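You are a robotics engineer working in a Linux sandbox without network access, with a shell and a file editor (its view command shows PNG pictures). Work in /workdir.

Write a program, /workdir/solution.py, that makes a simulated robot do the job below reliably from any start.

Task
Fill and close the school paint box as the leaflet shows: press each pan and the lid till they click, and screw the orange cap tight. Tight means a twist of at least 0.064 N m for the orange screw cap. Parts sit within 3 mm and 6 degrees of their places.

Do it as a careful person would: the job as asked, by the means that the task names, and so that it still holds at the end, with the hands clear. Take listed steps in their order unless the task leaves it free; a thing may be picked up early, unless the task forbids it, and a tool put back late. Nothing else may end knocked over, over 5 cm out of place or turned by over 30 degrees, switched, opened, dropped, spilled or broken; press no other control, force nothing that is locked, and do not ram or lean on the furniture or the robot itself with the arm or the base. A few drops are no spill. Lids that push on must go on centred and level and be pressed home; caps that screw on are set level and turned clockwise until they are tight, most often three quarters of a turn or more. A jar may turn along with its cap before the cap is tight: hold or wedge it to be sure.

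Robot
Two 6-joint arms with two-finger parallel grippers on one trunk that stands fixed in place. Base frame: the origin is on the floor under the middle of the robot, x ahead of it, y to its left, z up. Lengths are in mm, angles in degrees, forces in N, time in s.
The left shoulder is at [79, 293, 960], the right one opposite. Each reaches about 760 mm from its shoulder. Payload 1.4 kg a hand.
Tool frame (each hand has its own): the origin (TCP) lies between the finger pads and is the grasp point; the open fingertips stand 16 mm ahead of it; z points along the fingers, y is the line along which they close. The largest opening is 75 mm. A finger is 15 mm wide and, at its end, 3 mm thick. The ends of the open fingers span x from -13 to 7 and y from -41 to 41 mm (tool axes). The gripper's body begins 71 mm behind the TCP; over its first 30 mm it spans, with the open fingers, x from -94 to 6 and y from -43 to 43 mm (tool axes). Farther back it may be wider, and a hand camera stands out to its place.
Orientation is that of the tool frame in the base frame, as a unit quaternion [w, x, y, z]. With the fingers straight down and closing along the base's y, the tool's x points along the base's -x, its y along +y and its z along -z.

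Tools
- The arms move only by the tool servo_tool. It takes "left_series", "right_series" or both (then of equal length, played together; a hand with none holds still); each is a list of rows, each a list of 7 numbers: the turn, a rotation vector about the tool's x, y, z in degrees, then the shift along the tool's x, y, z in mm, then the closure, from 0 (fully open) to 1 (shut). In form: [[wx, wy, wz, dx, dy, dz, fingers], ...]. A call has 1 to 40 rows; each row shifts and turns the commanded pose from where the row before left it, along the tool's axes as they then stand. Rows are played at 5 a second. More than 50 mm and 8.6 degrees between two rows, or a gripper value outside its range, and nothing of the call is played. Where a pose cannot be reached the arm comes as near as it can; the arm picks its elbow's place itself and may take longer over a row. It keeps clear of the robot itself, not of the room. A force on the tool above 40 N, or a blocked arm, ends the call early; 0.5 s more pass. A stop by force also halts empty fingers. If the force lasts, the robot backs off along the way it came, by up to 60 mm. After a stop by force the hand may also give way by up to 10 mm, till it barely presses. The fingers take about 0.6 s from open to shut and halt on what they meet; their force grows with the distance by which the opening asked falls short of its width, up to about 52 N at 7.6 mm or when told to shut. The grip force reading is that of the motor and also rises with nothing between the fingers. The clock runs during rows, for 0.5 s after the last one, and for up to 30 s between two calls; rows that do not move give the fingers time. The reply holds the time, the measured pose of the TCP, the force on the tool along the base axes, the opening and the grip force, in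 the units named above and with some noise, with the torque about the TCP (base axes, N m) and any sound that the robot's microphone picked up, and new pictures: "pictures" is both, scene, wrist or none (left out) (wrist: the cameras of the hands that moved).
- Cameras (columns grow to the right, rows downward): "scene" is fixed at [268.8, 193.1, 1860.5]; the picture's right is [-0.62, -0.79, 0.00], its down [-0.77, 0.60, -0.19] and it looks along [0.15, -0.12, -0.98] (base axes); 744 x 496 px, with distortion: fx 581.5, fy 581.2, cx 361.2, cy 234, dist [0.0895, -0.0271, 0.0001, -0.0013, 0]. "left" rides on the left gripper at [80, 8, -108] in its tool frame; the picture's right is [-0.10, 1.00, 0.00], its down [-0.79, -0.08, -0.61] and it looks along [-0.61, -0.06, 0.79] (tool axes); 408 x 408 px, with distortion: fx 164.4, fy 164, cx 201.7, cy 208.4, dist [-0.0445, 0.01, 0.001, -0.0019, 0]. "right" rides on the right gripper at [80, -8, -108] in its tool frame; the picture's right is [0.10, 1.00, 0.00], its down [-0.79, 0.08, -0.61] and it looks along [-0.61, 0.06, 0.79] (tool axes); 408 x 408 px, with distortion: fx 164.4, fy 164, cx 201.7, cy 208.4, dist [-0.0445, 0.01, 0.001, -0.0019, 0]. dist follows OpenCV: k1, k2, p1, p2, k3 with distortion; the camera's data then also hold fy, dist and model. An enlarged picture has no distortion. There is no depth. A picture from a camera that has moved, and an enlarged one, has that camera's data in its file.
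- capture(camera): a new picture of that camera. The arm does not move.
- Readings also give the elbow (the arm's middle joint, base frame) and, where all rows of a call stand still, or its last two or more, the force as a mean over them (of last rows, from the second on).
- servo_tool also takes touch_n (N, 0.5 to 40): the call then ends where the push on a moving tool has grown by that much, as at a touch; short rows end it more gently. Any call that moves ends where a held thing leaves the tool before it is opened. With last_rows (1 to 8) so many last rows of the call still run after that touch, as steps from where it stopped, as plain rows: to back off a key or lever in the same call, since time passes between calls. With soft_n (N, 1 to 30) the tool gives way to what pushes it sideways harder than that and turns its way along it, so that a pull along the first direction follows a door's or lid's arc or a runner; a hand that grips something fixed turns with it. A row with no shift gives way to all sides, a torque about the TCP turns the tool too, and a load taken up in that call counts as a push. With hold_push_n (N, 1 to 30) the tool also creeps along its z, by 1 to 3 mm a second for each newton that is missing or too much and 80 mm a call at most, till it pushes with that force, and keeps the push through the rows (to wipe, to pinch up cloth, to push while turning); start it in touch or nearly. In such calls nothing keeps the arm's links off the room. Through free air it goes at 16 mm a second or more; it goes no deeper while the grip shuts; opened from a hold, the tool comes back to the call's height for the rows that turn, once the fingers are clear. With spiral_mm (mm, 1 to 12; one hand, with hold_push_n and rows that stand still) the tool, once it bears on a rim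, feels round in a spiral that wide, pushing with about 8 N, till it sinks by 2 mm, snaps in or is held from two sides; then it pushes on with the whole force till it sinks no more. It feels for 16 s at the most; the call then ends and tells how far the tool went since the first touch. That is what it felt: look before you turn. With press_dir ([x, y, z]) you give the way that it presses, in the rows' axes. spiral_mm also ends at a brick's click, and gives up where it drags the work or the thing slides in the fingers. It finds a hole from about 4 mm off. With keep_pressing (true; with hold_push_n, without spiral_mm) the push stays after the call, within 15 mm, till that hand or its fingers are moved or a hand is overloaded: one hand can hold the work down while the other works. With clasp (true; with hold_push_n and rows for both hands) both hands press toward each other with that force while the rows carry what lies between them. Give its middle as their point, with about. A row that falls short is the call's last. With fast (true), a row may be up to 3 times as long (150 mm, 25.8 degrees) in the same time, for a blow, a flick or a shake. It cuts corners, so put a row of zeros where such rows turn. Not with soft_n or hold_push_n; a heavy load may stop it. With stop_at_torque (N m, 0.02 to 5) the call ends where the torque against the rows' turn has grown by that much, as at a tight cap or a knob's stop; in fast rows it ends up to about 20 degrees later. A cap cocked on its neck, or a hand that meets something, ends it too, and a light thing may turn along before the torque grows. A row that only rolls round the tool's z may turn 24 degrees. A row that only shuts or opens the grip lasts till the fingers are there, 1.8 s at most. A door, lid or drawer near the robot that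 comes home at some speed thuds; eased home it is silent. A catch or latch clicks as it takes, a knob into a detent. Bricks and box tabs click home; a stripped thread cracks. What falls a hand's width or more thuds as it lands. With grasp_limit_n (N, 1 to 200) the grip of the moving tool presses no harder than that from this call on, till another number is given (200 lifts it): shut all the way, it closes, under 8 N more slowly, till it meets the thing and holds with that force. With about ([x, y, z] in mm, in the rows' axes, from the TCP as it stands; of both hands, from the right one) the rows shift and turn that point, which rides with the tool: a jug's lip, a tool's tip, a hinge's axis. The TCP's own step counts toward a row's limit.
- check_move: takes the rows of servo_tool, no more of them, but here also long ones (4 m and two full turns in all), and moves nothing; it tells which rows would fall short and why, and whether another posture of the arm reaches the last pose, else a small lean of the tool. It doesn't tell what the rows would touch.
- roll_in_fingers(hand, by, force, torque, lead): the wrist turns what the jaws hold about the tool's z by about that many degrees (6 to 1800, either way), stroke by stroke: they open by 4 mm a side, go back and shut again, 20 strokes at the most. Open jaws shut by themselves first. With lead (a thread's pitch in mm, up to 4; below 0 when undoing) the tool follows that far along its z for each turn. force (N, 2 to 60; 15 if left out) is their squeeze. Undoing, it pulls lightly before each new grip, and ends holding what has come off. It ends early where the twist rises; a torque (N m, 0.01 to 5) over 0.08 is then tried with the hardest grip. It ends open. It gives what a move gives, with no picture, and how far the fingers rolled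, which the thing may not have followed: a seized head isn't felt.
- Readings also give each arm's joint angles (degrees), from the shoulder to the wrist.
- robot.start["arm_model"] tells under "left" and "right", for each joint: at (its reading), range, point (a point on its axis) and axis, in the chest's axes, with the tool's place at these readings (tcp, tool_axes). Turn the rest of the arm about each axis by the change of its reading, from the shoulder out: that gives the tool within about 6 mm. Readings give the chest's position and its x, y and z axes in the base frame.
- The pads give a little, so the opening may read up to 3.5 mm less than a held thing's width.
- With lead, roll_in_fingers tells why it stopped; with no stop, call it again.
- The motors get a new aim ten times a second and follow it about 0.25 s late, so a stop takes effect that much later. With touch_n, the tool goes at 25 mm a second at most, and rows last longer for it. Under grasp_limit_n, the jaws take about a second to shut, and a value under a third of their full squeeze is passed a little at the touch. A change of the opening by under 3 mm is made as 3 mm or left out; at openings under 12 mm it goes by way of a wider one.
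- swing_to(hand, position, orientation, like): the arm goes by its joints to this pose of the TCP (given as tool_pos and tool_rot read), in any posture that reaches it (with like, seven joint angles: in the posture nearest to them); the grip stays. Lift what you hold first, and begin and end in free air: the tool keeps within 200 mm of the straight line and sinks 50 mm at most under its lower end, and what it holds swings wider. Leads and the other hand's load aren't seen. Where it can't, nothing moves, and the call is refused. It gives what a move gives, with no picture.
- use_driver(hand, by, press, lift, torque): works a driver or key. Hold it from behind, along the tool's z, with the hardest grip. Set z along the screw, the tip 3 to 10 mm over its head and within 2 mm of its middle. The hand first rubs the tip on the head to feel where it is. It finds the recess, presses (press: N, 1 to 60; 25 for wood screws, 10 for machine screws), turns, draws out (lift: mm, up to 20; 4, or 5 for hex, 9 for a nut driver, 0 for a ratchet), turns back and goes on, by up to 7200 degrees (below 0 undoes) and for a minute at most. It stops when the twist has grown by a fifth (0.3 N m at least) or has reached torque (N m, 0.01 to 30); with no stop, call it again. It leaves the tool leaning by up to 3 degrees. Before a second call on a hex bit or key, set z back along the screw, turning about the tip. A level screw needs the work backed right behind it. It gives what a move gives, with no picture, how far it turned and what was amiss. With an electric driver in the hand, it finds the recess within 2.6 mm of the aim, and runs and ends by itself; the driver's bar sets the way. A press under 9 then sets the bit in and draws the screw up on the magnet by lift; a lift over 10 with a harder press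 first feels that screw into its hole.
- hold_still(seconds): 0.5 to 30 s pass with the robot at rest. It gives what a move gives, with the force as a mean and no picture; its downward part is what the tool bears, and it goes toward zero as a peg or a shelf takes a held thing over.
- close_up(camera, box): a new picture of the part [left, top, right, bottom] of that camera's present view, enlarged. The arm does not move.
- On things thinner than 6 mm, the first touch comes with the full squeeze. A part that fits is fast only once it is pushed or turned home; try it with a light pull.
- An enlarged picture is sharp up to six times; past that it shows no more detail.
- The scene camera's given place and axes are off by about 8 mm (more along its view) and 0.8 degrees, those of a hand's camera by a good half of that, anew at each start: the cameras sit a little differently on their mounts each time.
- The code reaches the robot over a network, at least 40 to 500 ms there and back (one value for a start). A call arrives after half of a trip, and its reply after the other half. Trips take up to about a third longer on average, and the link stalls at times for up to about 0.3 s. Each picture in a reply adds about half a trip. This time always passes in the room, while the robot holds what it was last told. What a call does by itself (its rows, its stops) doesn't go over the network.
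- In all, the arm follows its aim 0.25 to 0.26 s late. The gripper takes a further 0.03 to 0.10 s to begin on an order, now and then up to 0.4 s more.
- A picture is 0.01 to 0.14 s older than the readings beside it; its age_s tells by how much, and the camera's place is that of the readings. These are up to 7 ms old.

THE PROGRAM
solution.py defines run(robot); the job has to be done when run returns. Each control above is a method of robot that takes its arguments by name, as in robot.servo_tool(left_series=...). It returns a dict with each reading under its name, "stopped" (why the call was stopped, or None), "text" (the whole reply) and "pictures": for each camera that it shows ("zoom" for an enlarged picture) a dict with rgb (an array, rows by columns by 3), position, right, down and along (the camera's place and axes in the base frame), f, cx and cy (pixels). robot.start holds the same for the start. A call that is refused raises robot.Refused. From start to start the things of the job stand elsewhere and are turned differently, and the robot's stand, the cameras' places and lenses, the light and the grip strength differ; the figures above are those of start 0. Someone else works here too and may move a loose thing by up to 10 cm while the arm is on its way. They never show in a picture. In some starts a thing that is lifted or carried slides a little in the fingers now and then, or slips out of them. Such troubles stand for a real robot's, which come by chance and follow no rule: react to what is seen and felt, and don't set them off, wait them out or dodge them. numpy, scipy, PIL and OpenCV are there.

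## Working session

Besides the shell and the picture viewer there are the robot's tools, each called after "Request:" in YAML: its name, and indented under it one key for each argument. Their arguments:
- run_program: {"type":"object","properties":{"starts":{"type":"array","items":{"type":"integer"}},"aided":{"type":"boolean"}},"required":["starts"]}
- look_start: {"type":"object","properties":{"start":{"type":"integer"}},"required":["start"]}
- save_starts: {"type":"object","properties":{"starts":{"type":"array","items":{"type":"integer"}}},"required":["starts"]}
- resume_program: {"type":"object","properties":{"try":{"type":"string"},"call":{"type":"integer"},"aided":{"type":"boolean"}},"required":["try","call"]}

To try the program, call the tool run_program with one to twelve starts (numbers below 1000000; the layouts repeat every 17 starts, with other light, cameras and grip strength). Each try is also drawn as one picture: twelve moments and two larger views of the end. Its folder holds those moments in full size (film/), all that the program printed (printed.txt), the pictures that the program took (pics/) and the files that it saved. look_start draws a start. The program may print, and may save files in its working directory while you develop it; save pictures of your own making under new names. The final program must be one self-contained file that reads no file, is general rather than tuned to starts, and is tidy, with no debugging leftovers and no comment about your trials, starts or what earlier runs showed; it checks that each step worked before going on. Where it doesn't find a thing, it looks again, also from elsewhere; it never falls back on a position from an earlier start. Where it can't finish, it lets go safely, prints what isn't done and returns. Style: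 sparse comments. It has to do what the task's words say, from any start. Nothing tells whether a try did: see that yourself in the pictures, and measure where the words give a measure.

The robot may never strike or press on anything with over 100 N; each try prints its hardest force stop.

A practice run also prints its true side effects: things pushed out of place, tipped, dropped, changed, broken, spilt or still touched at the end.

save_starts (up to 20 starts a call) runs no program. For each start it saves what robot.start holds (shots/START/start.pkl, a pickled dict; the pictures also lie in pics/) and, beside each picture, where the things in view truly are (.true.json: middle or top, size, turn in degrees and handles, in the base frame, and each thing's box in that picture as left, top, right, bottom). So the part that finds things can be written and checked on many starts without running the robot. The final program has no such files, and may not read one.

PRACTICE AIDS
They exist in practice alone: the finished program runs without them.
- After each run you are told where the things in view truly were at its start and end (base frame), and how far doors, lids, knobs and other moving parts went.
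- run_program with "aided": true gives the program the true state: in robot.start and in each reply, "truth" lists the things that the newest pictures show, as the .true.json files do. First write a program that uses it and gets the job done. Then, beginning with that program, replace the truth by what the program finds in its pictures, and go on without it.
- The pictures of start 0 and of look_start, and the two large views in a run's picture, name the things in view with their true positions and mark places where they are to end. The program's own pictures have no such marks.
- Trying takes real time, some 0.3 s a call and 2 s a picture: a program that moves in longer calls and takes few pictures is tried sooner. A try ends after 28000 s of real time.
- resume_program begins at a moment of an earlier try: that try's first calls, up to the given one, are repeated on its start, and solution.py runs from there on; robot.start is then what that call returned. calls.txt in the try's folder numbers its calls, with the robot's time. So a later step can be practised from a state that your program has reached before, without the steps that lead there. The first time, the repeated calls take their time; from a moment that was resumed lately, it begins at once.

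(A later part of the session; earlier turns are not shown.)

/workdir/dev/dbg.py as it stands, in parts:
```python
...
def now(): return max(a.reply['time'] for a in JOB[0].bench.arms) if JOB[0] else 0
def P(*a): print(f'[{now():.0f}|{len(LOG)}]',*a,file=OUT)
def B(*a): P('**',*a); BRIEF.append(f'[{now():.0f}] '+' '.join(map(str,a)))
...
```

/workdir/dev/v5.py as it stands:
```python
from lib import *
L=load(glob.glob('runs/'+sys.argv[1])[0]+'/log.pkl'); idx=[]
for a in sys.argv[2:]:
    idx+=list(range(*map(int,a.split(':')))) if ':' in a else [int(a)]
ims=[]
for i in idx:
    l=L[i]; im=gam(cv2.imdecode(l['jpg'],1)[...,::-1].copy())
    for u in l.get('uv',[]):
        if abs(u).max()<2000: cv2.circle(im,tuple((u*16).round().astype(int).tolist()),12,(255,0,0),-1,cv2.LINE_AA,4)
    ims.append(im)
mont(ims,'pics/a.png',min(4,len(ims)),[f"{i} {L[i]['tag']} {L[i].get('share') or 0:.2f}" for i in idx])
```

View /workdir/runs/021_start15/film.png

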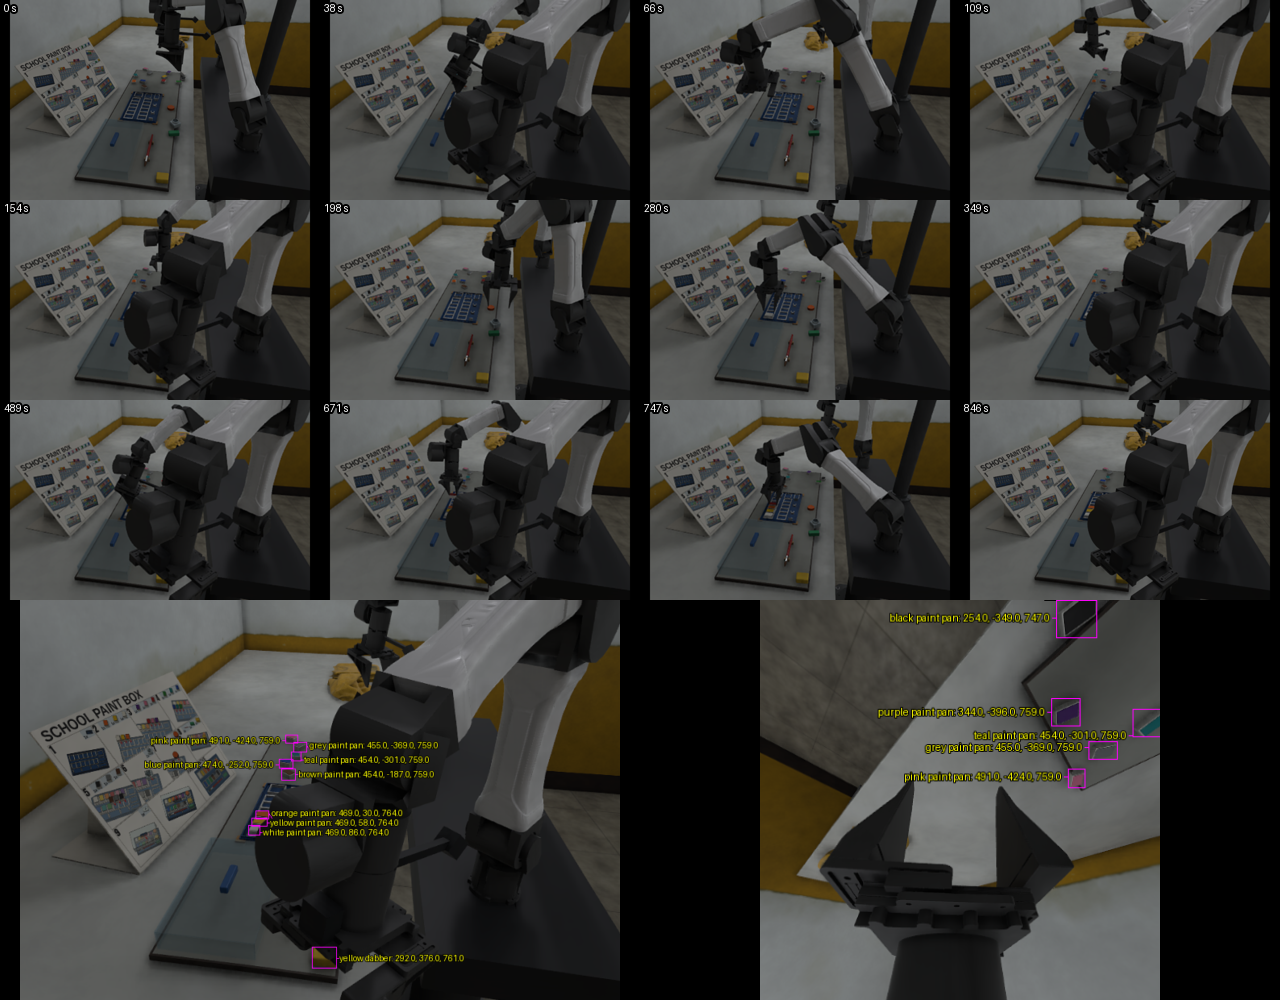

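```bash
cd /workdir && sed -n '/=====/,$p' runs/021_start15/trace.txt | cut -c1-170 | head -130
```

```text
[208|70] ===== white pan cpu 21
[208|70] plan right at [-164.6 -398.3    5. ] w 22.0 tilt 7 cost 7.5 g [ 0. -7. 14.]
[215|71]    track take<fit_in 0.88 84 [-0.4  0.9 -0.   0.4  0.3  0.3] open 36.0
[220|72]    track take<fit_in 0.87 84 [-0.2  0.1  0.3  0.2  0.1  0. ] open 36.0
[222|73]    track take<fit_in 0.85 76 [-0.  -0.4 -0.3  0.   0.  -0.1] open 36.0
[225|74]    track check_hold<take 0.65 42 [ 1.4  1.  -0.9 -0.1 -0.7  0.2] open 21.2
[225|74]  taken 21.2 paint [99. 98. 97.]
[225|74]  put_down [-105.   -47.    11.4] tilt 23 up [ 0.  -0.3  1. ]
[230|75]    track check_hold<bring 0.67 42 [-0.5  0.1  1.1 -0.2  0.8  0.1] open 21.2
[233|75]   let_go 38.0 [-0.8 -0.8  2.1] [-1.  5.  2.]
[236|75]  look_again pan [-105.4  -45.7   12.1]
[239|77]   identify [-105.4  -45.7    6. ] ('pan', 0.89, array([-107. ,  -43.5,    9.7]), 3)
[239|77] plan left at [-107.   -43.5    9.7] w 32.0 tilt 3 cost 2.5 g [-0.   0.  17.9]
[252|78]    track take<fit_in 0.74 84 [ 0.4  0.4 -0.2 -2.4  1.9  0.1] open 46.0
[255|79]    track take<fit_in 0.71 84 [ 0.3  0.7 -0.2  0.1  0.4  0. ] open 46.0
[257|80]    track take<fit_in 0.59 72 [-0.4 -0.4 -0.3  0.1 -0.3  0.1] open 46.0
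[260|81]    track check_hold<take 0.8 40 [-1.  -0.2  0.1 -0.1  8.1  0.1] open 31.1
[260|81]  taken 31.1 paint [102. 100. 102.]
[260|81]  insert tilt 9
[262|82]    track check_hold<bring 0.8 40 [-0.2 -0.1  1.5 -0.4 -0.4  0.2] open 31.1
[262|83]    box l True 0.95 271 [-0.1 -0.7 -0.8  0.  -0.  -0.1]
[267|84]    track check_hold<offset 0.78 54 [ 0.5  0.2 -0.8 -0.  -8.9 -0.1] open 31.1
[267|85]    box l True 0.95 237 [-0.2 -0.2 -0.4  0.  -0.  -0.1]
[267|85]   offset [-0.6 -1.3  1.1  8.8  0.  -0.5] F [ 1.2 -0.6 -0.4]
[268|86]    track check_hold<offset 0.69 54 [-0.1 -0.1  0.2 -0.5 -0.1 -0.1] open 31.1
[268|87]    box l True 0.94 209 [-0.6 -0.4 -0.7  0.1 -0.  -0.1]
[268|87]   offset [-0.4 -0.1 -0.8  3.   0.5  0.1] F [-7.2  3.9  0.5]
[269|88]    track check_hold<offset 0.8 54 [ 0.2  0.  -0.4  0.  -0.2 -0.2] open 31.1
[269|89]    box l True 0.97 195 [-0.4 -0.2 -0.5  0.1 -0.  -0.1]
[269|89]   offset [ 0.5  0.  -0.7  1.2  0.2 -0.1] F [-1.7  1.2 -0.3]
[273|90]    track check_hold<offset 0.85 54 [-1.6  0.1  2.   0.2 -1.8 -0. ] open 31.1
[273|91]    box l True 0.95 175 [ 0.4 -0.2 -0.5  0.  -0.   0. ]
[273|91]   offset [-0.4  1.4 -0.   2.6  0.5 -0.4] F [ 1.2 -2.1  4.8]
[276|91]   !! left ['follow', 'press', 'insert'] ['heard: snap']
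[276|91]   pressed clicks 1 [ 1.2 -1.2 17.8] [-20.   9.  -1.]
[276|91]   let_go 42.0 [ 1.2 -1.2 17.8] [-20.   9.  -1.]
[280|91] ===== yellow pan cpu 24
[280|91] plan right at [ -62.1 -319.6    8.6] w 32.0 tilt 22 cost 4.2 g [-4.4  0.  17. ]
[288|92]    track take<fit_in 0.99 72 [-0.2 -0.3 -0.4  0.3  0.1  0.1] open 46.8
[292|93]    track take<fit_in 0.98 72 [ 0.  -0.5 -0.   0.  -0.  -0.1] open 46.8
[296|94]    track take<fit_in 0.87 72 [ 0.1  0.1 -0.1  0.1 -0.1  0.3] open 46.8
[299|95]    track check_hold<take 0.95 42 [-0.1  0.3  0.6  0.1 -0.4  0. ] open 31.0
[299|95]  taken 31.0 paint [99. 81. 21.]
[299|95]  insert tilt 22
[304|96]    track check_hold<bring 0.98 42 [ 0.2  0.2 -0.4 -0.   0.1 -0.2] open 31.0
[304|97]    box r True 0.99 375 [-0.8  1.4 -0.5  0.1  0.   0.2]
[307|98]    track check_hold<offset 0.96 42 [ 0.1  0.  -0.2  0.   0.1  0.2] open 31.0
[307|99]    box r True 0.97 260 [-0.3  0.8 -0.2  0.1  0.   0.1]
[307|99]   offset [-0.6  0.5 -0.2  0.3  0.1  0.2] F [-0.6 -0.3 -0.5]
[310|100]    track check_hold<offset 0.92 39 [  7.5  -1.3 -11.2  -0.3   4.1  -0.2] open 31.0
[310|101]    box r True 0.96 247 [-0.1  0.2 -0.6  0.1 -0.1  0. ]
[310|101]   offset [-1.7 10.2 -8.3  4.1 -0.4 -0.2] F [1.7 1.3 2.8]
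[312|101] ** SETBACK the part has slid in the fingers ['insert', 'deliver', 'fit_in', 'carry_out']
[314|101]  put_down [-63.  151.    8.9] tilt 34 up [ 0.1 -0.   1. ]
[316|102]    track check_hold<bring 0.84 42 [-7.3  1.2 10.6  0.6 -4.6  0.1] open 31.0
[322|102]   let_go 48.0 [-1.4 -5.8 20.1] [ -5. -32.  -8.]
[325|102]  look_again pan [-50.1 162.7  37.1]
[336|104]   identify [-50.1 162.7   6. ] None
[336|104]  scan 1 ['pan']
[341|105]    box l True 0.94 627 [ 0.3  0.3  0.6  0.1 -0.   0.2]
[345|108]   identify [-63.9 147.7   5. ] ('pan', 0.92, array([-65. , 145.1,  11.1]), 170)
[345|108] plan right at [-65.  145.1  11.1] w 22.0 tilt 45 cost 15.2 g [ -0.   -8.1 -11.5]
[356|109]    track take<fit_in 0.94 63 [ 1.4  0.4 -0.  -0.3  0.3 -0. ] open 35.8
[358|110]    track take<fit_in 0.78 63 [-0.4 -0.8  0.1  0.9  0.5 -0.2] open 35.8
[360|111]    track take<fit_in 0.61 55 [ 0.   1.8 -0.3 -0.6  0.1  0.4] open 35.8
[367|112]    track check_hold<take 0.75 30 [ 3.1  0.7 -4.6  1.7  3.1 -1. ] open 21.1
[367|112]  taken 21.1 paint []
[367|112]  put_down [ -93.  -215.    16.7] tilt 34 up [-0.  -1.  -0.1]
[370|113]    track check_hold<bring 0.89 25 [ 0.  -0.7  0.4 -0.2 -0.9 -0.2] open 21.0
[376|113]   let_go 38.0 [-1.3  2.6  7.2] [1. 8. 0.]
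[379|113] plan right at [ -91.6 -214.8   22.8] w 22.0 tilt 36 cost 7.5 g [ 0.  10.   7.7]
[386|114]    track take<fit_in 0.95 57 [-1.3  2.8 -2.8 -0.2  0.1 -0.4] open 35.0
[390|115]    track take<fit_in 0.81 57 [-0.8  1.  -1.2  0.2  0.2  0.3] open 35.0
[392|116]    track take<fit_in 0.85 60 [ 0.2  0.2 -0.9  0.5  1.6  0.4] open 35.0
[396|117]    track check_hold<take 0.95 46 [-1.2  0.3  2.2 -0.2  0.4  0.7] open 21.4
[396|117]  taken 21.4 paint []
[396|117]  put_down [-105.    85.    13.1] tilt 38 up [-0.   0.4  0.9]
[402|118]    track check_hold<bring 0.92 46 [-1.  -0.6  0.4  0.4 -0.3 -0.4] open 21.4
[405|118]   let_go 38.0 [1.9 1.3 0.3] [-1. 12. -5.]
[408|118]  look_again pan [-105.4   86.5   11.6]
[418|120]   identify [-105.4   86.5    6. ] ('pan', 0.91, array([-107.6,   80.1,    9.3]), 0)
[418|120] plan left at [-107.6   80.1    9.3] w 32.0 tilt 0 cost 2.4 g [-0.   0.  16.4]
[421|121]    track take<fit_in 0.82 84 [ 0.5  0.2 -0.1 -0.1  0.2  0. ] open 46.1
[426|122]    track take<fit_in 0.75 84 [ 0.2  0.3 -0.   0.3 -0.1  0. ] open 46.1
[430|123]    track take<fit_in 0.76 72 [-0.3 -0.5 -0.6 -0.1  0.5 -0.2] open 46.1
[435|124]    track check_hold<take 0.89 56 [ 0.1 -0.1 -1.2 -0.1 -0.4  0. ] open 31.1
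[435|124]  taken 31.1 paint [97. 78. 13.]
[435|124]  insert tilt 0
[438|125]    track check_hold<bring 0.73 55 [ 1.3  0.4 -2.4  0.2 -0.2  0.2] open 31.1
[438|126]    box l True 0.93 326 [ 0.5  1.3 -0.3  0.1  0.   0.1]
[443|127]    track check_hold<offset 0.85 44 [-1.1 -0.3  2.2 -0.3  1.  -0.1] open 31.1
[443|128]    box l True 0.9 266 [-0.5 -0.  -0.2  0.1 -0.   0. ]
[443|128]   offset [ 0.2  0.5  4.9 -1.1  0.  -0.1] F [-3.1  1.8 -1.2]
[444|129]    track check_hold<offset 0.92 44 [-0.1 -0.   0.1 -0.1  0.1  0. ] open 31.1
[444|130]    box l True 0.92 262 [ 0.5  0.6  0.3  0.1 -0.   0.1]
[444|130]   offset [ 2.2  0.1  4.2 -1.  -0.1 -0. ] F [ 2.  -1.2 -1.2]
[445|131]    track check_hold<offset 0.94 44 [-0.7 -0.1  1.4  0.1  0.5 -0. ] open 31.1
[445|132]    box l True 0.93 282 [ 0.8  1.  -0.1  0.1 -0.   0.1]
[445|132]   offset [ 0.4  1.6  1.3 -0.7 -0.1 -0.2] F [-1.2  0.7 -1.2]
[446|133]    track check_hold<offset 0.94 44 [-0.1 -0.   0.2  0.2 -0.   0.1] open 31.1
[446|134]    box l True 0.91 281 [ 0.6  0.5  0.   0.1 -0.   0.1]
[446|134]   offset [ 0.6  0.5  1.5 -0.3 -0.2  0.4] F [ 4.6 -3.3 -1. ]
[451|135]    track check_hold<offset 0.86 44 [ 0.9 -0.  -1.5 -0.5  0.3  0.3] open 31.1
[451|136]    box l True 0.89 256 [ 0.7  0.4 -0.5  0.1 -0.1 -0. ]
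[451|136]   offset [-0.3 -0.4 -1.9 -0.   0.6  0.2] F [-2.1  1.6  1.2]
[454|136]   !! left ['follow', 'press', 'insert'] ['heard: snap']
[454|136]   pressed clicks 2 [ 0.5 -1.  15.6] [ 4.  5. -4.]
[454|136]   let_go 42.0 [ 0.5 -1.  15.6] [ 4.  5. -4.]
[458|136] ===== orange pan cpu 32
[458|136] plan right at [  95.8 -226.5    8. ] w 22.0 tilt 23 cost 4.6 g [ 0.   4.4 17. ]
[467|137]    track take<fit_in 0.99 76 [-0.4 -0.6  0.9  0.5 -0.1 -0. ] open 35.8
[469|138]    track take<fit_in 0.99 76 [ 0.4 -1.1 -0.2  0.2 -0.  -0.1] open 35.8
[473|139]    track take<fit_in 0.92 76 [ 0.   0.5  0.2 -0.1  0.1  0. ] open 35.8
[479|140]    track check_hold<take 0.87 42 [ 0.4  0.7  0.4  0.1 -0.2  0.4] open 20.9
[479|140]  taken 20.9 paint [94. 47. 23.]
[479|140]  insert tilt 22
[483|141]    track check_hold<bring 0.95 41 [ 0.   0.1 -0.1 -0.2 -0.   0.2] open 20.9
[483|142]    box r True 0.96 515 [ 0.5  0.2 -0.  -0.   0.   0. ]
[486|143]    track check_hold<offset 0.98 41 [ 0.1  0.  -0.2 -0.   0.1  0.1] open 20.9
[486|144]    box r True 0.95 297 [ 0.1  0.5  0.  -0.  -0.   0.1]
[486|144]   offset [-0.1  0.1 -0.1 -0.2  0.   0.2] F [ 0.1  0.8 -0.8]
[489|145]    track check_hold<offset 0.9 41 [ 1.4 -0.3 -2.   0.8  0.7  0.3] open 20.9
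[489|146]    box r True 0.95 285 [ 0.1  0.3 -0.2 -0.   0.   0. ]
[489|146]   offset [ 1.5  0.3 -2.4  0.4 -0.5  0.5] F [-2.3 -1.2  2.8]
[492|146]   !! right ['follow', 'press', 'insert'] ['heard: snap']
[492|146]   pressed clicks 1 [-0.6 -1.1 18.2] [ 3. -2.  3.]
[492|146]   let_go 25.5 [-0.6 -1.1 18.2] [ 3. -2.  3.]
[496|146] ===== red pan cpu 33
[496|146] plan right at [ -62.9 -262.3    7.8] w 32.0 tilt 15 cost 3.0 g [-3.   0.  17.5]
[499|147]    track take<fit_in 0.99 72 [-0.1 -1.4  0.1  0.3  0.5 -0.2] open 45.9
```

```bash
cd /workdir && python dev/v5.py 021_start15 81 82 84 90 96 98 100 102 124 125 127 135 && cat dev/mont.py
```

```text
import sys,pickle,numpy as np,cv2
from PIL import Image
def mont(ims,out,cols=4,labels=None,scale=1):
    ims=[np.ascontiguousarray(i) for i in ims]
    if scale!=1: ims=[cv2.resize(i,None,fx=scale,fy=scale,interpolation=cv2.INTER_CUBIC if scale>1 else cv2.INTER_AREA) for i in ims]
    h=max(i.shape[0] for i in ims); w=max(i.shape[1] for i in ims)
    rows=(len(ims)+cols-1)//cols
    M=np.zeros((rows*h,cols*w,3),np.uint8)
    for k,i in enumerate(ims):
        i=i.copy()
        if labels: cv2.putText(i,str(labels[k]),(3,14),0,.5,(255,255,0),1,cv2.LINE_AA)
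        M[k//cols*h:k//cols*h+i.shape[0],k%cols*w:k%cols*w+i.shape[1]]=i
    Image.fromarray(M).save(out)
def gam(i,g=.7): return (255*(i/255.)**g).astype(np.uint8)
```

View /workdir/pics/a.png

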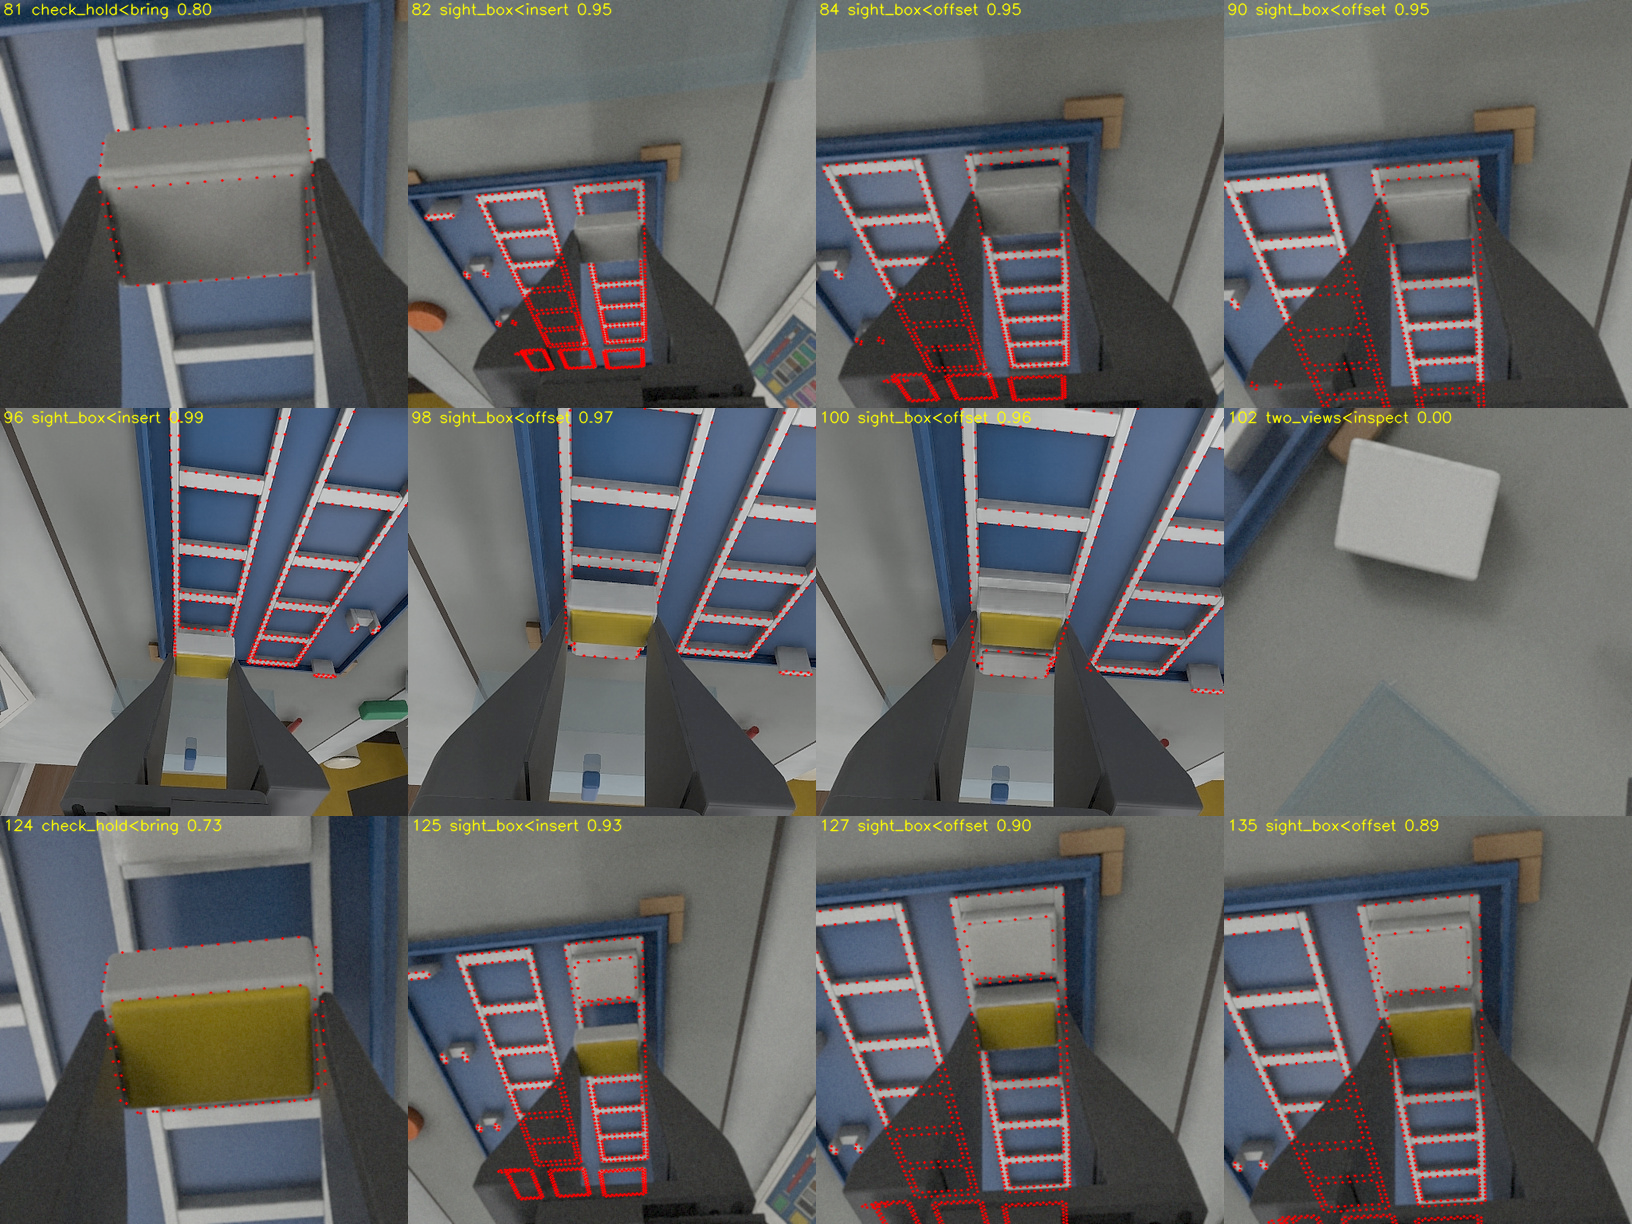

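```bash
cd /workdir && sed -i 's/{len(LOG)}\]/{len(LOG)-1}]/' dev/dbg.py && python dev/v5.py 021_start15 80 83 89 97 99 101 123 126 && sed -n '/===== red/,$p' runs/021_start15/trace.txt | grep -v "take<\|box " | cut -c1-150 | head -70
```

```text
[496|146] ===== red pan cpu 33
[496|146] plan right at [ -62.9 -262.3    7.8] w 32.0 tilt 15 cost 3.0 g [-3.   0.  17.5]
[508|150]    track check_hold<take 0.97 42 [-0.6 -0.5  0.6 -0.1 -0.3 -0.2] open 30.9
[508|150]  taken 30.9 paint [66. 18. 18.]
[508|150]  insert tilt 15
[512|151]    track check_hold<bring 0.98 42 [ 0.   0.  -0.  -0.1 -0.  -0. ] open 30.9
[516|153]    track check_hold<offset 0.95 42 [ 0.1 -0.  -0.1  0.1  0.2  0. ] open 30.9
[516|154]   offset [ 0.3  0.8 -0.   0.4 -0.2 -0. ] F [-1.  -1.3 -0.8]
[517|155]    track check_hold<offset 0.93 42 [ 0.  -0.  -0.1  0.1 -0.   0. ] open 30.9
[517|156]   offset [ 0.2  0.4  1.8  0.2  0.1 -0. ] F [ 0.9  0.9 -1.4]
[521|157]    track check_hold<offset 0.95 41 [  2.2  -0.5  -7.7   1.  -10.5   0.6] open 30.9
[521|158]   offset [ -0.7   3.5  -7.8 -10.6   1.2   0.9] F [0.7 0.8 2.2]
[523|158] ** SETBACK the part has slid in the fingers ['insert', 'deliver', 'fit_in', 'carry_out']
[524|158]  put_down [-105.    43.    11.2] tilt 27 up [0.4 0.  0.9]
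[528|159]    track check_hold<bring 0.93 41 [-1.9  0.4  7.2 -0.4 10.7 -0.1] open 30.9
[529|159] **   !! right ['follow', 'slide', 'put_down'] ["right hand out of reach, approached as far as the arm can: row 2 (row 2: the arm would meet 
[529|159] ** SETBACK out of reach ['play', 'follow', 'slide', 'put_down']
[530|159]  insert tilt 15
[535|160]    track check_hold<bring 0.97 41 [ 0.4 -0.1 -0.5  0.2  0.3  0.2] open 30.9
[539|162]    track check_hold<offset 0.99 42 [-0.5  0.1  0.7 -0.1 -0.4 -0.2] open 30.9
[539|163]   offset [ 1.5 -1.3  1.4 -0.4 -0.3 -0.3] F [-1.1 -1.8 -0.8]
[540|164]    track check_hold<offset 0.93 41 [-0.3  0.4  0.5 -0.1 -0.1 -0. ] open 30.9
[540|165]   offset [-0.1 -1.8  0.  -0.3 -0.2 -0.3] F [-1.8 -1.3 -0.2]
[542|166]    track check_hold<offset 0.94 42 [ 0.  -0.4 -0.1  0.   0.  -0.1] open 30.9
[542|167]   offset [-0.3 -0.6  0.9 -0.  -0.1 -0.3] F [ 0.7  0.7 -0.1]
[545|168]    track check_hold<offset 0.89 40 [  2.3  -1.6  -8.   -0.1 -10.9  -0. ] open 30.9
[545|169]   offset [ -2.1   3.8  -8.  -11.1   0.1  -0.1] F [-0.3 -0.2  3.6]
[547|169] ** SETBACK the part has slid in the fingers ['insert', 'deliver', 'fit_in', 'carry_out']
[548|169]  put_down [-105.    43.    10.1] tilt 19 up [0.3 0.  1. ]
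[552|170]    track check_hold<bring 0.93 42 [-1.6  1.5  7.   0.3 11.1  0.2] open 30.9
[556|170]   let_go 48.0 [ 0.  -1.3  0.7] [-3.  3.  5.]
[559|170]  look_again pan [-104.7   44.5   11.9]
[569|172]   identify [-104.7   44.5    6. ] ('pan', 0.87, array([-101.3,   44.4,    9. ]), 0)
[569|172] plan left at [-101.3   44.4    9. ] w 22.0 tilt 15 cost 3.9 g [ 0.   3.  17.5]
[582|176]    track check_hold<take 0.71 37 [ 0.2  0.4 -0.1 -0.3 -0.2 -0.1] open 21.0
[582|176]  taken 21.0 paint [84. 25. 26.]
[582|176]  insert tilt 14
[585|177]    track check_hold<bring 0.87 37 [ 0.2 -0.  -0.1 -0.1  0.1  0.1] open 21.0
[589|179]    track check_hold<offset 0.9 36 [ 0.1  0.1 -0.2 -0.2  0.   0.1] open 21.0
[589|180]   offset [ 0.4  0.4 -0.5 -0.1 -0.  -0.1] F [-1.6  1.5  0.1]
[593|181]    track check_hold<offset 0.75 37 [ 4.5  0.1 -7.1  0.1  1.6  0. ] open 21.0
[593|182]   offset [ 5.5 -0.2 -6.5 -0.  -1.3 -0.1] F [ 1.8 -1.3  2.8]
[595|182] ** SETBACK the part has slid in the fingers ['insert', 'deliver', 'fit_in', 'carry_out']
[596|182]  put_down [-105.    43.    11.4] tilt 1 up [0.  0.3 1. ]
[601|183]    track check_hold<bring 0.89 37 [-4.  -0.1  6.3 -0.2 -1.4 -0.1] open 21.0
[604|183]   let_go 38.0 [-0.3  0.6  1.8] [-5.  7.  0.]
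[608|183]  look_again pan [-104.8   41.8   12.5]
[612|185]   identify [-104.8   41.8    6. ] ('pan', 0.88, array([-104.5,   43.5,    8.8]), 0)
[612|185] plan right at [-104.5   43.5    8.8] w 32.0 tilt 15 cost 3.2 g [-3.   0.  17.5]
[633|189]    track check_hold<take 0.94 42 [-0.7  0.4  0.2 -0.3 -0.8  0. ] open 30.9
[633|189]  taken 30.9 paint [80. 24. 24.]
[633|189]  insert tilt 14
[635|190]    track check_hold<bring 0.97 42 [-0.2  0.1  0.3 -0.2 -0.2 -0.2] open 30.9
[640|192]    track check_hold<offset 0.96 42 [ 0.   0.   0.  -0.1  0.1 -0.1] open 30.9
[640|193]   offset [ 1.1 -0.   1.3  0.4 -0.2 -0.1] F [-0.5  0.   0. ]
[641|194]    track check_hold<offset 0.97 42 [-0.  -0.   0.  -0.1  0.  -0. ] open 30.9
[641|195]   offset [ 0.4  0.4  2.3  0.1 -0.   0.1] F [ 1.2  0.2 -1. ]
[642|196]    track check_hold<offset 0.97 42 [-0. -0.  0. -0. -0. -0.] open 30.9
[642|197]   offset [ 0.7  0.7  2.3  0.2 -0.1  0.1] F [ 0.   0.1 -0.4]
[644|198]    track check_hold<offset 0.97 42 [-0.   0.   0.1 -0.  -0.1 -0.1] open 30.9
[644|199]   offset [-0.2 -0.  -0.3  0.1 -0.  -0. ] F [ 0.1 -0.2  0.1]
[647|200]    track check_hold<offset 0.89 42 [ 1.1 -0.3 -2.5 -0.1 -1.6 -0.1] open 30.9
[647|201]   offset [-2.7 -0.2 -6.9 -2.3  0.3  0. ] F [1.2 0.9 2. ]
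[651|202]    track check_hold<offset 0.95 42 [-1.   0.2  2.4  0.1  1.7  0.1] open 30.9
[651|203]   offset [ 0.1 -0.3  1.9  1.7  0.2  0.4] F [2.1 1.3 0. ]
[654|204]    track check_hold<offset 0.87 41 [ 1.   0.2 -2.2  0.1 -1.5  0. ] open 30.9
[654|205]   offset [ 0.1 -1.  -6.9  0.   0.4  0.4] F [-2.8 -2.2  3.7]
[660|206]    track check_hold<offset 0.97 42 [-0.9 -0.2  2.2  0.   1.5  0.1] open 30.9
[660|207]   offset [ 0.9 -1.8  3.   1.6 -0.  -0. ] F [-0.7  0.  -0.6]
[661|208]    track check_hold<offset 0.97 42 [-0.1  0.   0.2  0.  -0.1 -0. ] open 30.9
```

View /workdir/pics/a.png

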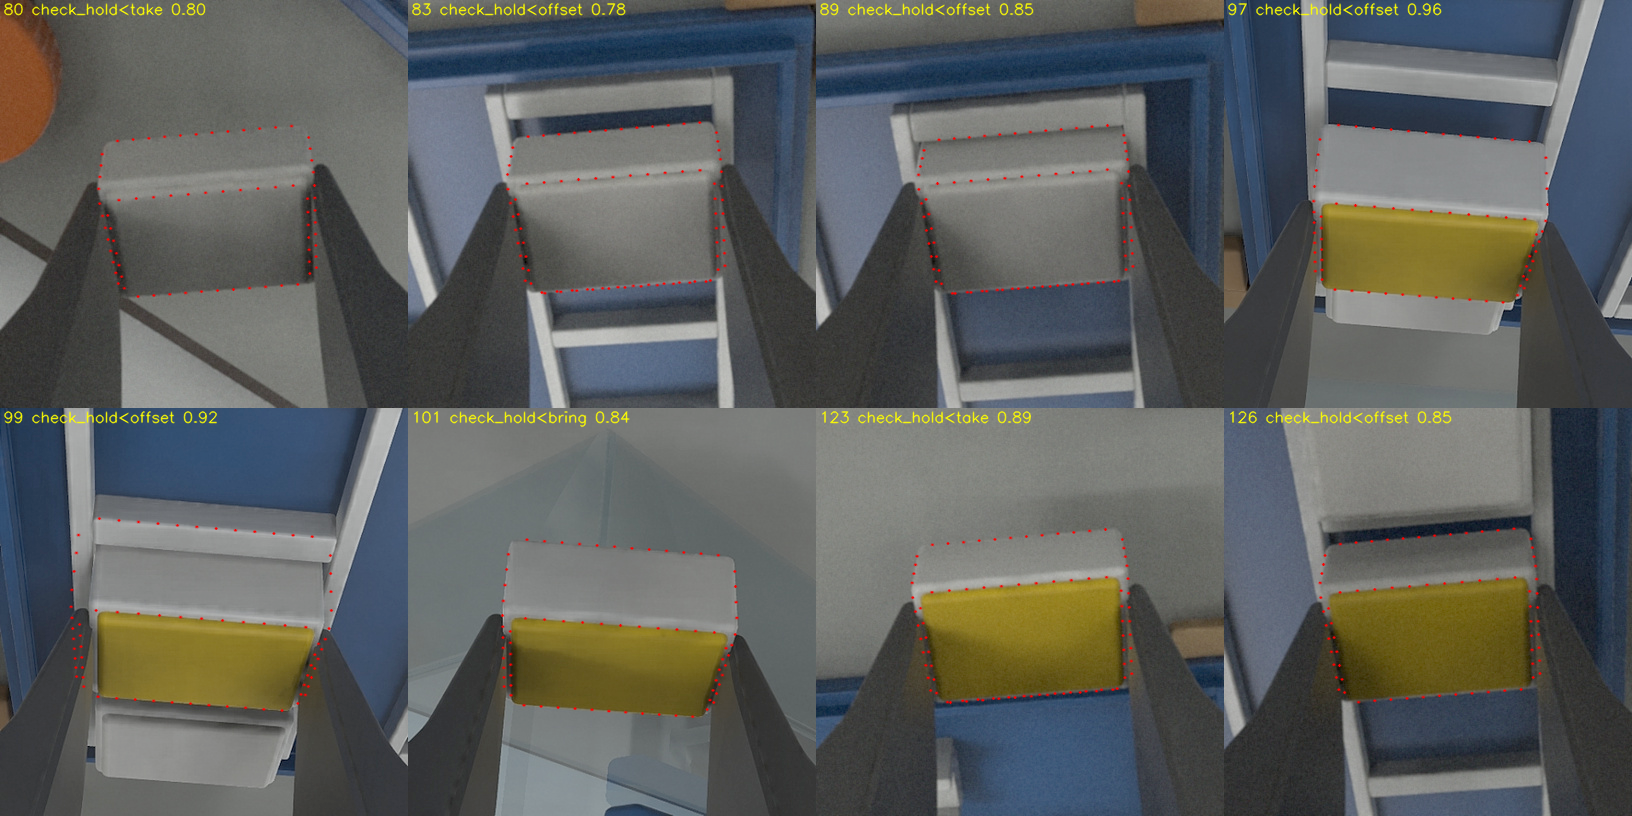

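```bash
cd /workdir && python dev/v5.py 021_start15 197 198 199 200 201 202 203 204 && grep -v "take<\|box \|check_hold" runs/021_start5/trace.txt | sed -n '/===== white/,$p' | cut -c1-150 | head -150
```

```text
[240|70] ===== white pan cpu 21
[240|70] plan left at [-187.8 -233.4   -3.8] w 22.0 tilt 16 cost 2.9 g [ 0.   3.  17.5]
[247|70] **   !! left ['follow', 'travel', 'take'] ["left hand out of reach, approached as far as the arm can: row 24 (row 24: the arm would meet the 
[247|70] ** SETBACK out of reach ['play', 'follow', 'travel', 'take']
[250|70]  look_again pan [-187.8 -233.4   -3.8]
[262|72]   identify [-187.8 -233.4    6. ] ('pan', 0.89, array([-188.8, -232.7,   -2.8]), 1)
[262|72] plan left at [-188.8 -232.7   -2.8] w 22.0 tilt 14 cost 4.4 g [ 0.   3.  17.5]
[273|72] **   !! left ['follow', 'travel', 'take'] ["left hand out of reach, approached as far as the arm can: row 25 (row 25: the arm would meet the 
[273|72] ** SETBACK out of reach ['play', 'follow', 'travel', 'take']
[275|72]  look_again pan [-188.8 -232.7   -2.8]
[288|74]   identify [-188.8 -232.7    6. ] ('pan', 0.88, array([-188.8, -232.5,   -2.9]), 1)
[288|74] plan left at [-188.8 -232.5   -2.9] w 22.0 tilt 14 cost 5.9 g [ 0.   3.  17.5]
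[298|74] **   !! left ['follow', 'travel', 'take'] ["left hand out of reach, approached as far as the arm can: row 25 (row 25: the arm would meet the 
[298|74] ** SETBACK out of reach ['play', 'follow', 'travel', 'take']
[300|74]  look_again pan [-188.8 -232.5   -2.9]
[313|76]   identify [-188.8 -232.5    6. ] ('pan', 0.87, array([-188.7, -232.6,   -2.4]), 1)
[313|76] plan right at [-188.7 -232.6   -2.4] w 22.0 tilt 1 cost 6.2 g [ 0.   0.  13.4]
[327|80]  taken 21.2 paint [108. 106. 105.]
[327|80]  put_down [-105.   -95.     9.5] tilt 8 up [-0.   0.1  1. ]
[335|81]   let_go 38.0 [-1.  -1.6  3.3] [ 6. 10.  0.]
[339|81]  look_again pan [-105.4  -95.5   10.1]
[344|83]   identify [-105.4  -95.5    6. ] ('pan', 0.9, array([-104.4,  -97.6,    9.6]), 1)
[344|83] plan left at [-104.4  -97.6    9.6] w 22.0 tilt 1 cost 2.2 g [ 0.   0.  16.4]
[371|87]  taken 21.1 paint [85. 85. 86.]
[371|87]  insert tilt 2
[377|91]   offset [ 0.2  0.6 -0.8  0.  -0.3  0.2] F [-0.8  0.1 -0.3]
[382|93]   offset [-1.2 -0.4  0.1 -0.3  0.9 -0.3] F [-0.6  0.5  2.9]
[385|93]   !! left ['follow', 'press', 'insert'] ['heard: snap']
[385|93]   pressed clicks 1 [-2.5  0.4 13.8] [ 15. -13.  -4.]
[385|93]   let_go 25.5 [-2.5  0.4 13.8] [ 15. -13.  -4.]
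[388|93] ===== yellow pan cpu 26
[388|93] plan right at [ -63.  -326.1    8.5] w 32.0 tilt 0 cost 6.2 g [-0.   0.  13.4]
[412|97]  taken 31.2 paint [102.  82.  15.]
[412|97]  put_down [-105.   -95.     7.5] tilt 1 up [0. 0. 1.]
[419|98]   let_go 48.0 [0.8 1.4 3.6] [-7. -5.  3.]
[423|98] plan left at [-104.1  -94.7    8.9] w 32.0 tilt 7 cost 2.6 g [ 1.5  0.  17.8]
[452|102]  taken 31.2 paint [82. 66. 12.]
[452|102]  insert tilt 8
[458|106]   offset [-0.1  0.9 -0.4  0.4  0.3 -0.1] F [-1.   0.2  1.1]
[460|108]   offset [ 0.1  0.9  0.7  0.1  0.1 -0.3] F [0.  0.5 0.1]
[462|110]   offset [ 0.5 -0.3  1.1 -0.2  0.2  0. ] F [ 0.9 -0.3  0. ]
[467|112]   offset [ -2.2  -6.2 -13.4  -7.5   0.4   0.2] F [-0.7  1.6  2.9]
[469|112] ** SETBACK the part has slid in the fingers ['insert', 'deliver', 'fit_in', 'carry_out']
[470|112]  put_down [-105.   -47.    11.2] tilt 22 up [ 0.4 -0.   0.9]
[482|113]   let_go 48.0 [-1.1  2.4 12.2] [23. 17. -3.]
[485|113]  look_again pan [-99.6 -48.9  16.7]
[491|115]   identify [-99.6 -48.9   6. ] ('pan', 0.92, array([-96. , -48.6,   8.3]), 0)
[491|115] plan left at [-96.  -48.6   8.3] w 32.0 tilt 0 cost 3.5 g [-0.   0.  16.4]
[507|119]  taken 31.1 paint [97. 77. 14.]
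[507|119]  insert tilt 1
[517|123]   offset [-0.4 -0.2  0.6 -0.2 -0.2  0.2] F [0.3 0.  0.3]
[522|125]   offset [0.1 0.8 0.4 1.7 0.2 0.6] F [ 0.7 -0.1  3.8]
[525|125]   !! left ['follow', 'press', 'insert'] ['heard: snap']
[525|125]   pressed clicks 2 [-0.5  0.5 13.6] [ 3.  5. -6.]
[525|125]   let_go 42.0 [-0.5  0.5 13.6] [ 3.  5. -6.]
[528|125] ===== orange pan cpu 30
[528|125] plan left at [  71.  -189.1    8.9] w 22.0 tilt 30 cost 5.5 g [ 0.   5.8 16.4]
[544|129]  taken 20.9 paint [82. 45. 20.]
[544|129]  insert tilt 30
[553|133]   offset [ 0.2 -0.5  1.1 -0.1  0.2 -0.4] F [ 2.1 -1.6 -0.3]
[558|135]   offset [-3.3 -0.1  0.1 -0.5  1.  -0.5] F [-2.2  0.5  5.4]
[564|137]   offset [ 2.1  1.  -3.  -0.1 -0.3 -0.1] F [ 1.4 -0.9 -0.6]
[566|139]   offset [ 0.3  1.  -2.8  0.5 -0.2  0.4] F [ 0.4 -0.2 -0.4]
[568|141]   offset [ 0.9 -0.8 -0.7  0.1 -0.4 -0. ] F [-0.4  0.4 -0.3]
[570|143]   offset [-0.9 -0.5  0.1  0.3  0.1  0.1] F [-1.   0.5 -0.6]
[575|145]   offset [-3.5 -0.2  0.2 -0.5  1.1 -0.5] F [-1.6  0.8  5.2]
[582|147]   offset [ 2.9  0.3 -1.  -0.1 -0.3  0.1] F [-0.6  0.7 -0.5]
[584|149]   offset [ 1.5  1.  -2.8  0.1 -0.3  0.1] F [-0.8 -0.4 -0.4]
[586|151]   offset [ 0.   1.  -6.2  1.1  4.1  1.2] F [ 0.8 -0.2  0.6]
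[588|153]   offset [ 1.1 -0.1 -1.2  0.3  1.   0.4] F [-2.5  0.7  0.5]
[594|155]   offset [ 3.9 -0.2 -3.7  0.2 -4.8  0. ] F [-4.2  2.1  5.7]
[596|155] ** SETBACK the part does not enter its place ['insert', 'deliver', 'fit_in', 'carry_out']
[597|155]  put_down [-63.  151.   11.4] tilt 16 up [0.  0.3 1. ]
[603|156]   let_go 38.0 [-0.1 -0.4  3.4] [1. 0. 0.]
[607|156]  look_again pan [-61.4 150.6  11.8]
[613|158]   identify [-61.4 150.6   6. ] ('pan', 0.96, array([-63.3, 152. ,   8.8]), 1)
[613|158] plan left at [-63.3 152.    8.8] w 32.0 tilt 1 cost 2.4 g [-0.   0.  17.9]
[628|162]  taken 31.1 paint [92. 44. 15.]
[628|162]  insert tilt 0
[638|166]   offset [-1.4 -6.5 -5.3 -7.1  0.7 -0.4] F [-0.7  0.1  0.3]
[640|168]   offset [ 2.6  4.2  6.4  2.5 -0.3  0. ] F [ 2.2 -0.5  0.7]
[642|170]   offset [ 1.7  2.6  4.1  1.5 -0.7  0.1] F [-1.9  0.4  0.4]
[644|172]   offset [ 0.2 -0.7  3.1  0.4  0.1 -0.6] F [-0.6  0.1 -0.5]
[650|174]   offset [-0.4 -1.5 -2.6 -2.1 -0.1  0. ] F [ 0.6 -0.6  2.8]
[653|174]   !! left ['follow', 'press', 'insert'] ['heard: snap']
[653|174]   pressed clicks 3 [ 1.8 -1.2 13.5] [-4.  4.  0.]
[653|174]   let_go 42.0 [ 1.8 -1.2 13.5] [-4.  4.  0.]
[656|174] ===== red pan cpu 35
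[656|174] plan left at [ -15.7 -184.7    8.1] w 32.0 tilt 16 cost 3.1 g [-3.   0.  17.5]
[677|177]   let_go 46.0 [-0.1 -0.1  0. ] [-3.  0.  0.]
[679|177] ** SETBACK the fingers missed the part ['take', 'fit_in', 'carry_out', 'run']
[682|177]  look_again pan [ -15.7 -184.7    8.1]
[694|179]   identify [ -15.7 -184.7    6. ] ('pan', 0.97, array([ -17.4, -185.2,    9.1]), 0)
[694|179] plan left at [ -17.4 -185.2    9.1] w 22.0 tilt 15 cost 4.1 g [ 0.   3.  17.5]
[721|183]  taken 20.9 paint [75. 18. 19.]
[721|183]  insert tilt 15
[728|187]   offset [ 0.1  0.3 -0.1  0.3 -0.3  0.2] F [-0.9  0.9 -0.4]
[733|189]   offset [-0.2  0.4 -1.9  0.1  1.2 -0.1] F [-0.4  0.6  2.6]
[736|189]   !! left ['follow', 'press', 'insert'] ['heard: snap']
[736|189]   pressed clicks 4 [ 2.7 -2.2 14.9] [ 1. 10.  1.]
[736|189]   let_go 25.5 [ 2.7 -2.2 14.9] [ 1. 10.  1.]
[740|189] ===== pink pan cpu 36
[740|189] plan right at [   8.3 -312.9    8.4] w 32.0 tilt 30 cost 4.7 g [-5.7  0.  16.4]
[764|193]  taken 31.0 paint [93. 57. 74.]
[764|193]  insert tilt 30
[773|197]   offset [-1.7  1.2 -0.2  2.4 -0.1 -0.1] F [-1.1 -0.5  0.1]
[775|199]   offset [ 1.9  3.9  4.3  2.5 -0.  -0.1] F [ 7.8  5.3 -1.4]
[777|201]   offset [ 2.7 -3.8  3.6 -0.  -0.3 -0.2] F [ 2.   0.8 -0.8]
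[778|203]   offset [ 1.2 -1.6  2.3 -0.1 -0.4  0.1] F [-0.3  1.2 -0.9]
[784|205]   offset [ -2.9  12.  -12.2   3.1   0.6   0.5] F [ 0.7 -0.1  1.5]
[786|205] ** SETBACK the part has slid in the fingers ['insert', 'deliver', 'fit_in', 'carry_out']
[788|205]  put_down [-105.   -95.     8.9] tilt 41 up [0.1 0.  1. ]
[799|206]   let_go 48.0 [-2.4 -2.9 10.1] [3. 7. 0.]
[803|206]  look_again pan [-103.7  -93.7   16.5]
[809|208]   identify [-103.7  -93.7    6. ] ('pan', 0.99, array([-93.4, -90.3,   8.8]), 0)
[809|208] plan left at [-93.4 -90.3   8.8] w 32.0 tilt 0 cost 2.3 g [-0.   0.  16.4]
[837|212]  taken 31.2 paint [96. 54. 68.]
[837|212]  insert tilt 0
[846|216]   offset [ 3.3 -3.9  3.7 -2.2 -0.7 -0.1] F [-4.3  2.3 -0.3]
[848|218]   offset [-0.5  0.   0.3  0.7  0.2 -0.1] F [ 0.6 -1.1  0.3]
[853|220]   offset [-4.9  1.2 -4.2  1.3  0.9 -0.4] F [ 1.6 -1.5  3. ]
[860|222]   offset [ 0.4 -2.5  0.4 -0.2 -0.1 -0.1] F [-0.2 -0.4 -0.1]
[862|224]   offset [ 0.1 -1.2 -0.1 -0.1  0.  -0.1] F [-1.5  1.4 -0.5]
[863|226]   offset [-1.1  0.1  0.7  0.   0.3 -0.1] F [-1.2  1.5  0.8]
[865|228]   offset [-0.3  0.1  1.1 -0.1  0.3 -0.2] F [ 0.8 -0.1 -0.9]
[870|230]   offset [-0.1 -1.2 -2.6 -1.5  0.3 -0.7] F [-4.8  2.9  3.4]
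[877|230]   pressed clicks 4 [-0.3 -0.5 25. ] [-10. -12.   3.]
[877|230]   let_go 35.5 [-0.3 -0.5 25. ] [-10. -12.   3.]
[881|230] ===== purple pan cpu 40
[881|230] plan right at [  74.4 -252.8    8.1] w 32.0 tilt 23 cost 3.7 g [-4.4  0.  17. ]
[910|234]  taken 30.9 paint [37. 23. 57.]
[910|234]  insert tilt 22
[918|238]   offset [-0.8  0.3 -0.4  0.1 -0.3 -0. ] F [-1.4 -2.6 -0.4]
[920|240]   offset [ 0.2  1.   3.2  0.2 -0.3  0.1] F [ 0.6 -0.6  0.1]
[922|242]   offset [ 1.4  2.9  3.7 -1.1 -0.2  0. ] F [ 1.   1.  -0.6]
[924|244]   offset [-1.4 -1.8 -3.4  0.4  0.4 -0.1] F [0.7 0.1 0.2]
[930|246]   offset [  0.2   1.2  -5.3 -11.5  -0.1   0.1] F [1.8 1.4 2.8]
[932|246] ** SETBACK the part has slid in the fingers ['insert', 'deliver', 'fit_in', 'carry_out']
[934|246]  put_down [-105.   -95.     8.9] tilt 3 up [-0.1  0.   1. ]
[942|247]   let_go 48.0 [0.1 0.2 1.4] [ 1.  2. -1.]
[945|247]  look_again pan [-103.9  -93.5    9.2]
[951|249]   identify [-103.9  -93.5    6. ] ('pan', 0.98, array([-105.1,  -94.1,    8.7]), 1)
[951|249] plan left at [-105.1  -94.1    8.7] w 32.0 tilt 1 cost 2.4 g [-0.   0.  16.4]
[973|253]  taken 31.1 paint [40. 23. 61.]
[973|253]  insert tilt 0
[983|257]   offset [-0.7  0.7 -2.1  0.1  0.1 -0.1] F [-1.6  0.7 -0.3]
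[985|259]   offset [-0.8  0.8 -1.6  0.1  0.1 -0.1] F [ 0.1  0.  -0.3]
[987|261]   offset [-0.3 -2.2 -3.3  1.4  0.1 -0.1] F [ 0.5 -0.6 -0.3]
[989|263]   offset [ -2.1  -7.4 -10.    3.1   1.4  -1.1] F [-1.5  2.3  0.4]
[994|265]   offset [ -2.2  -2.7 -19.7   1.5   1.6  -0.8] F [ 0.6 -1.   6.2]
```

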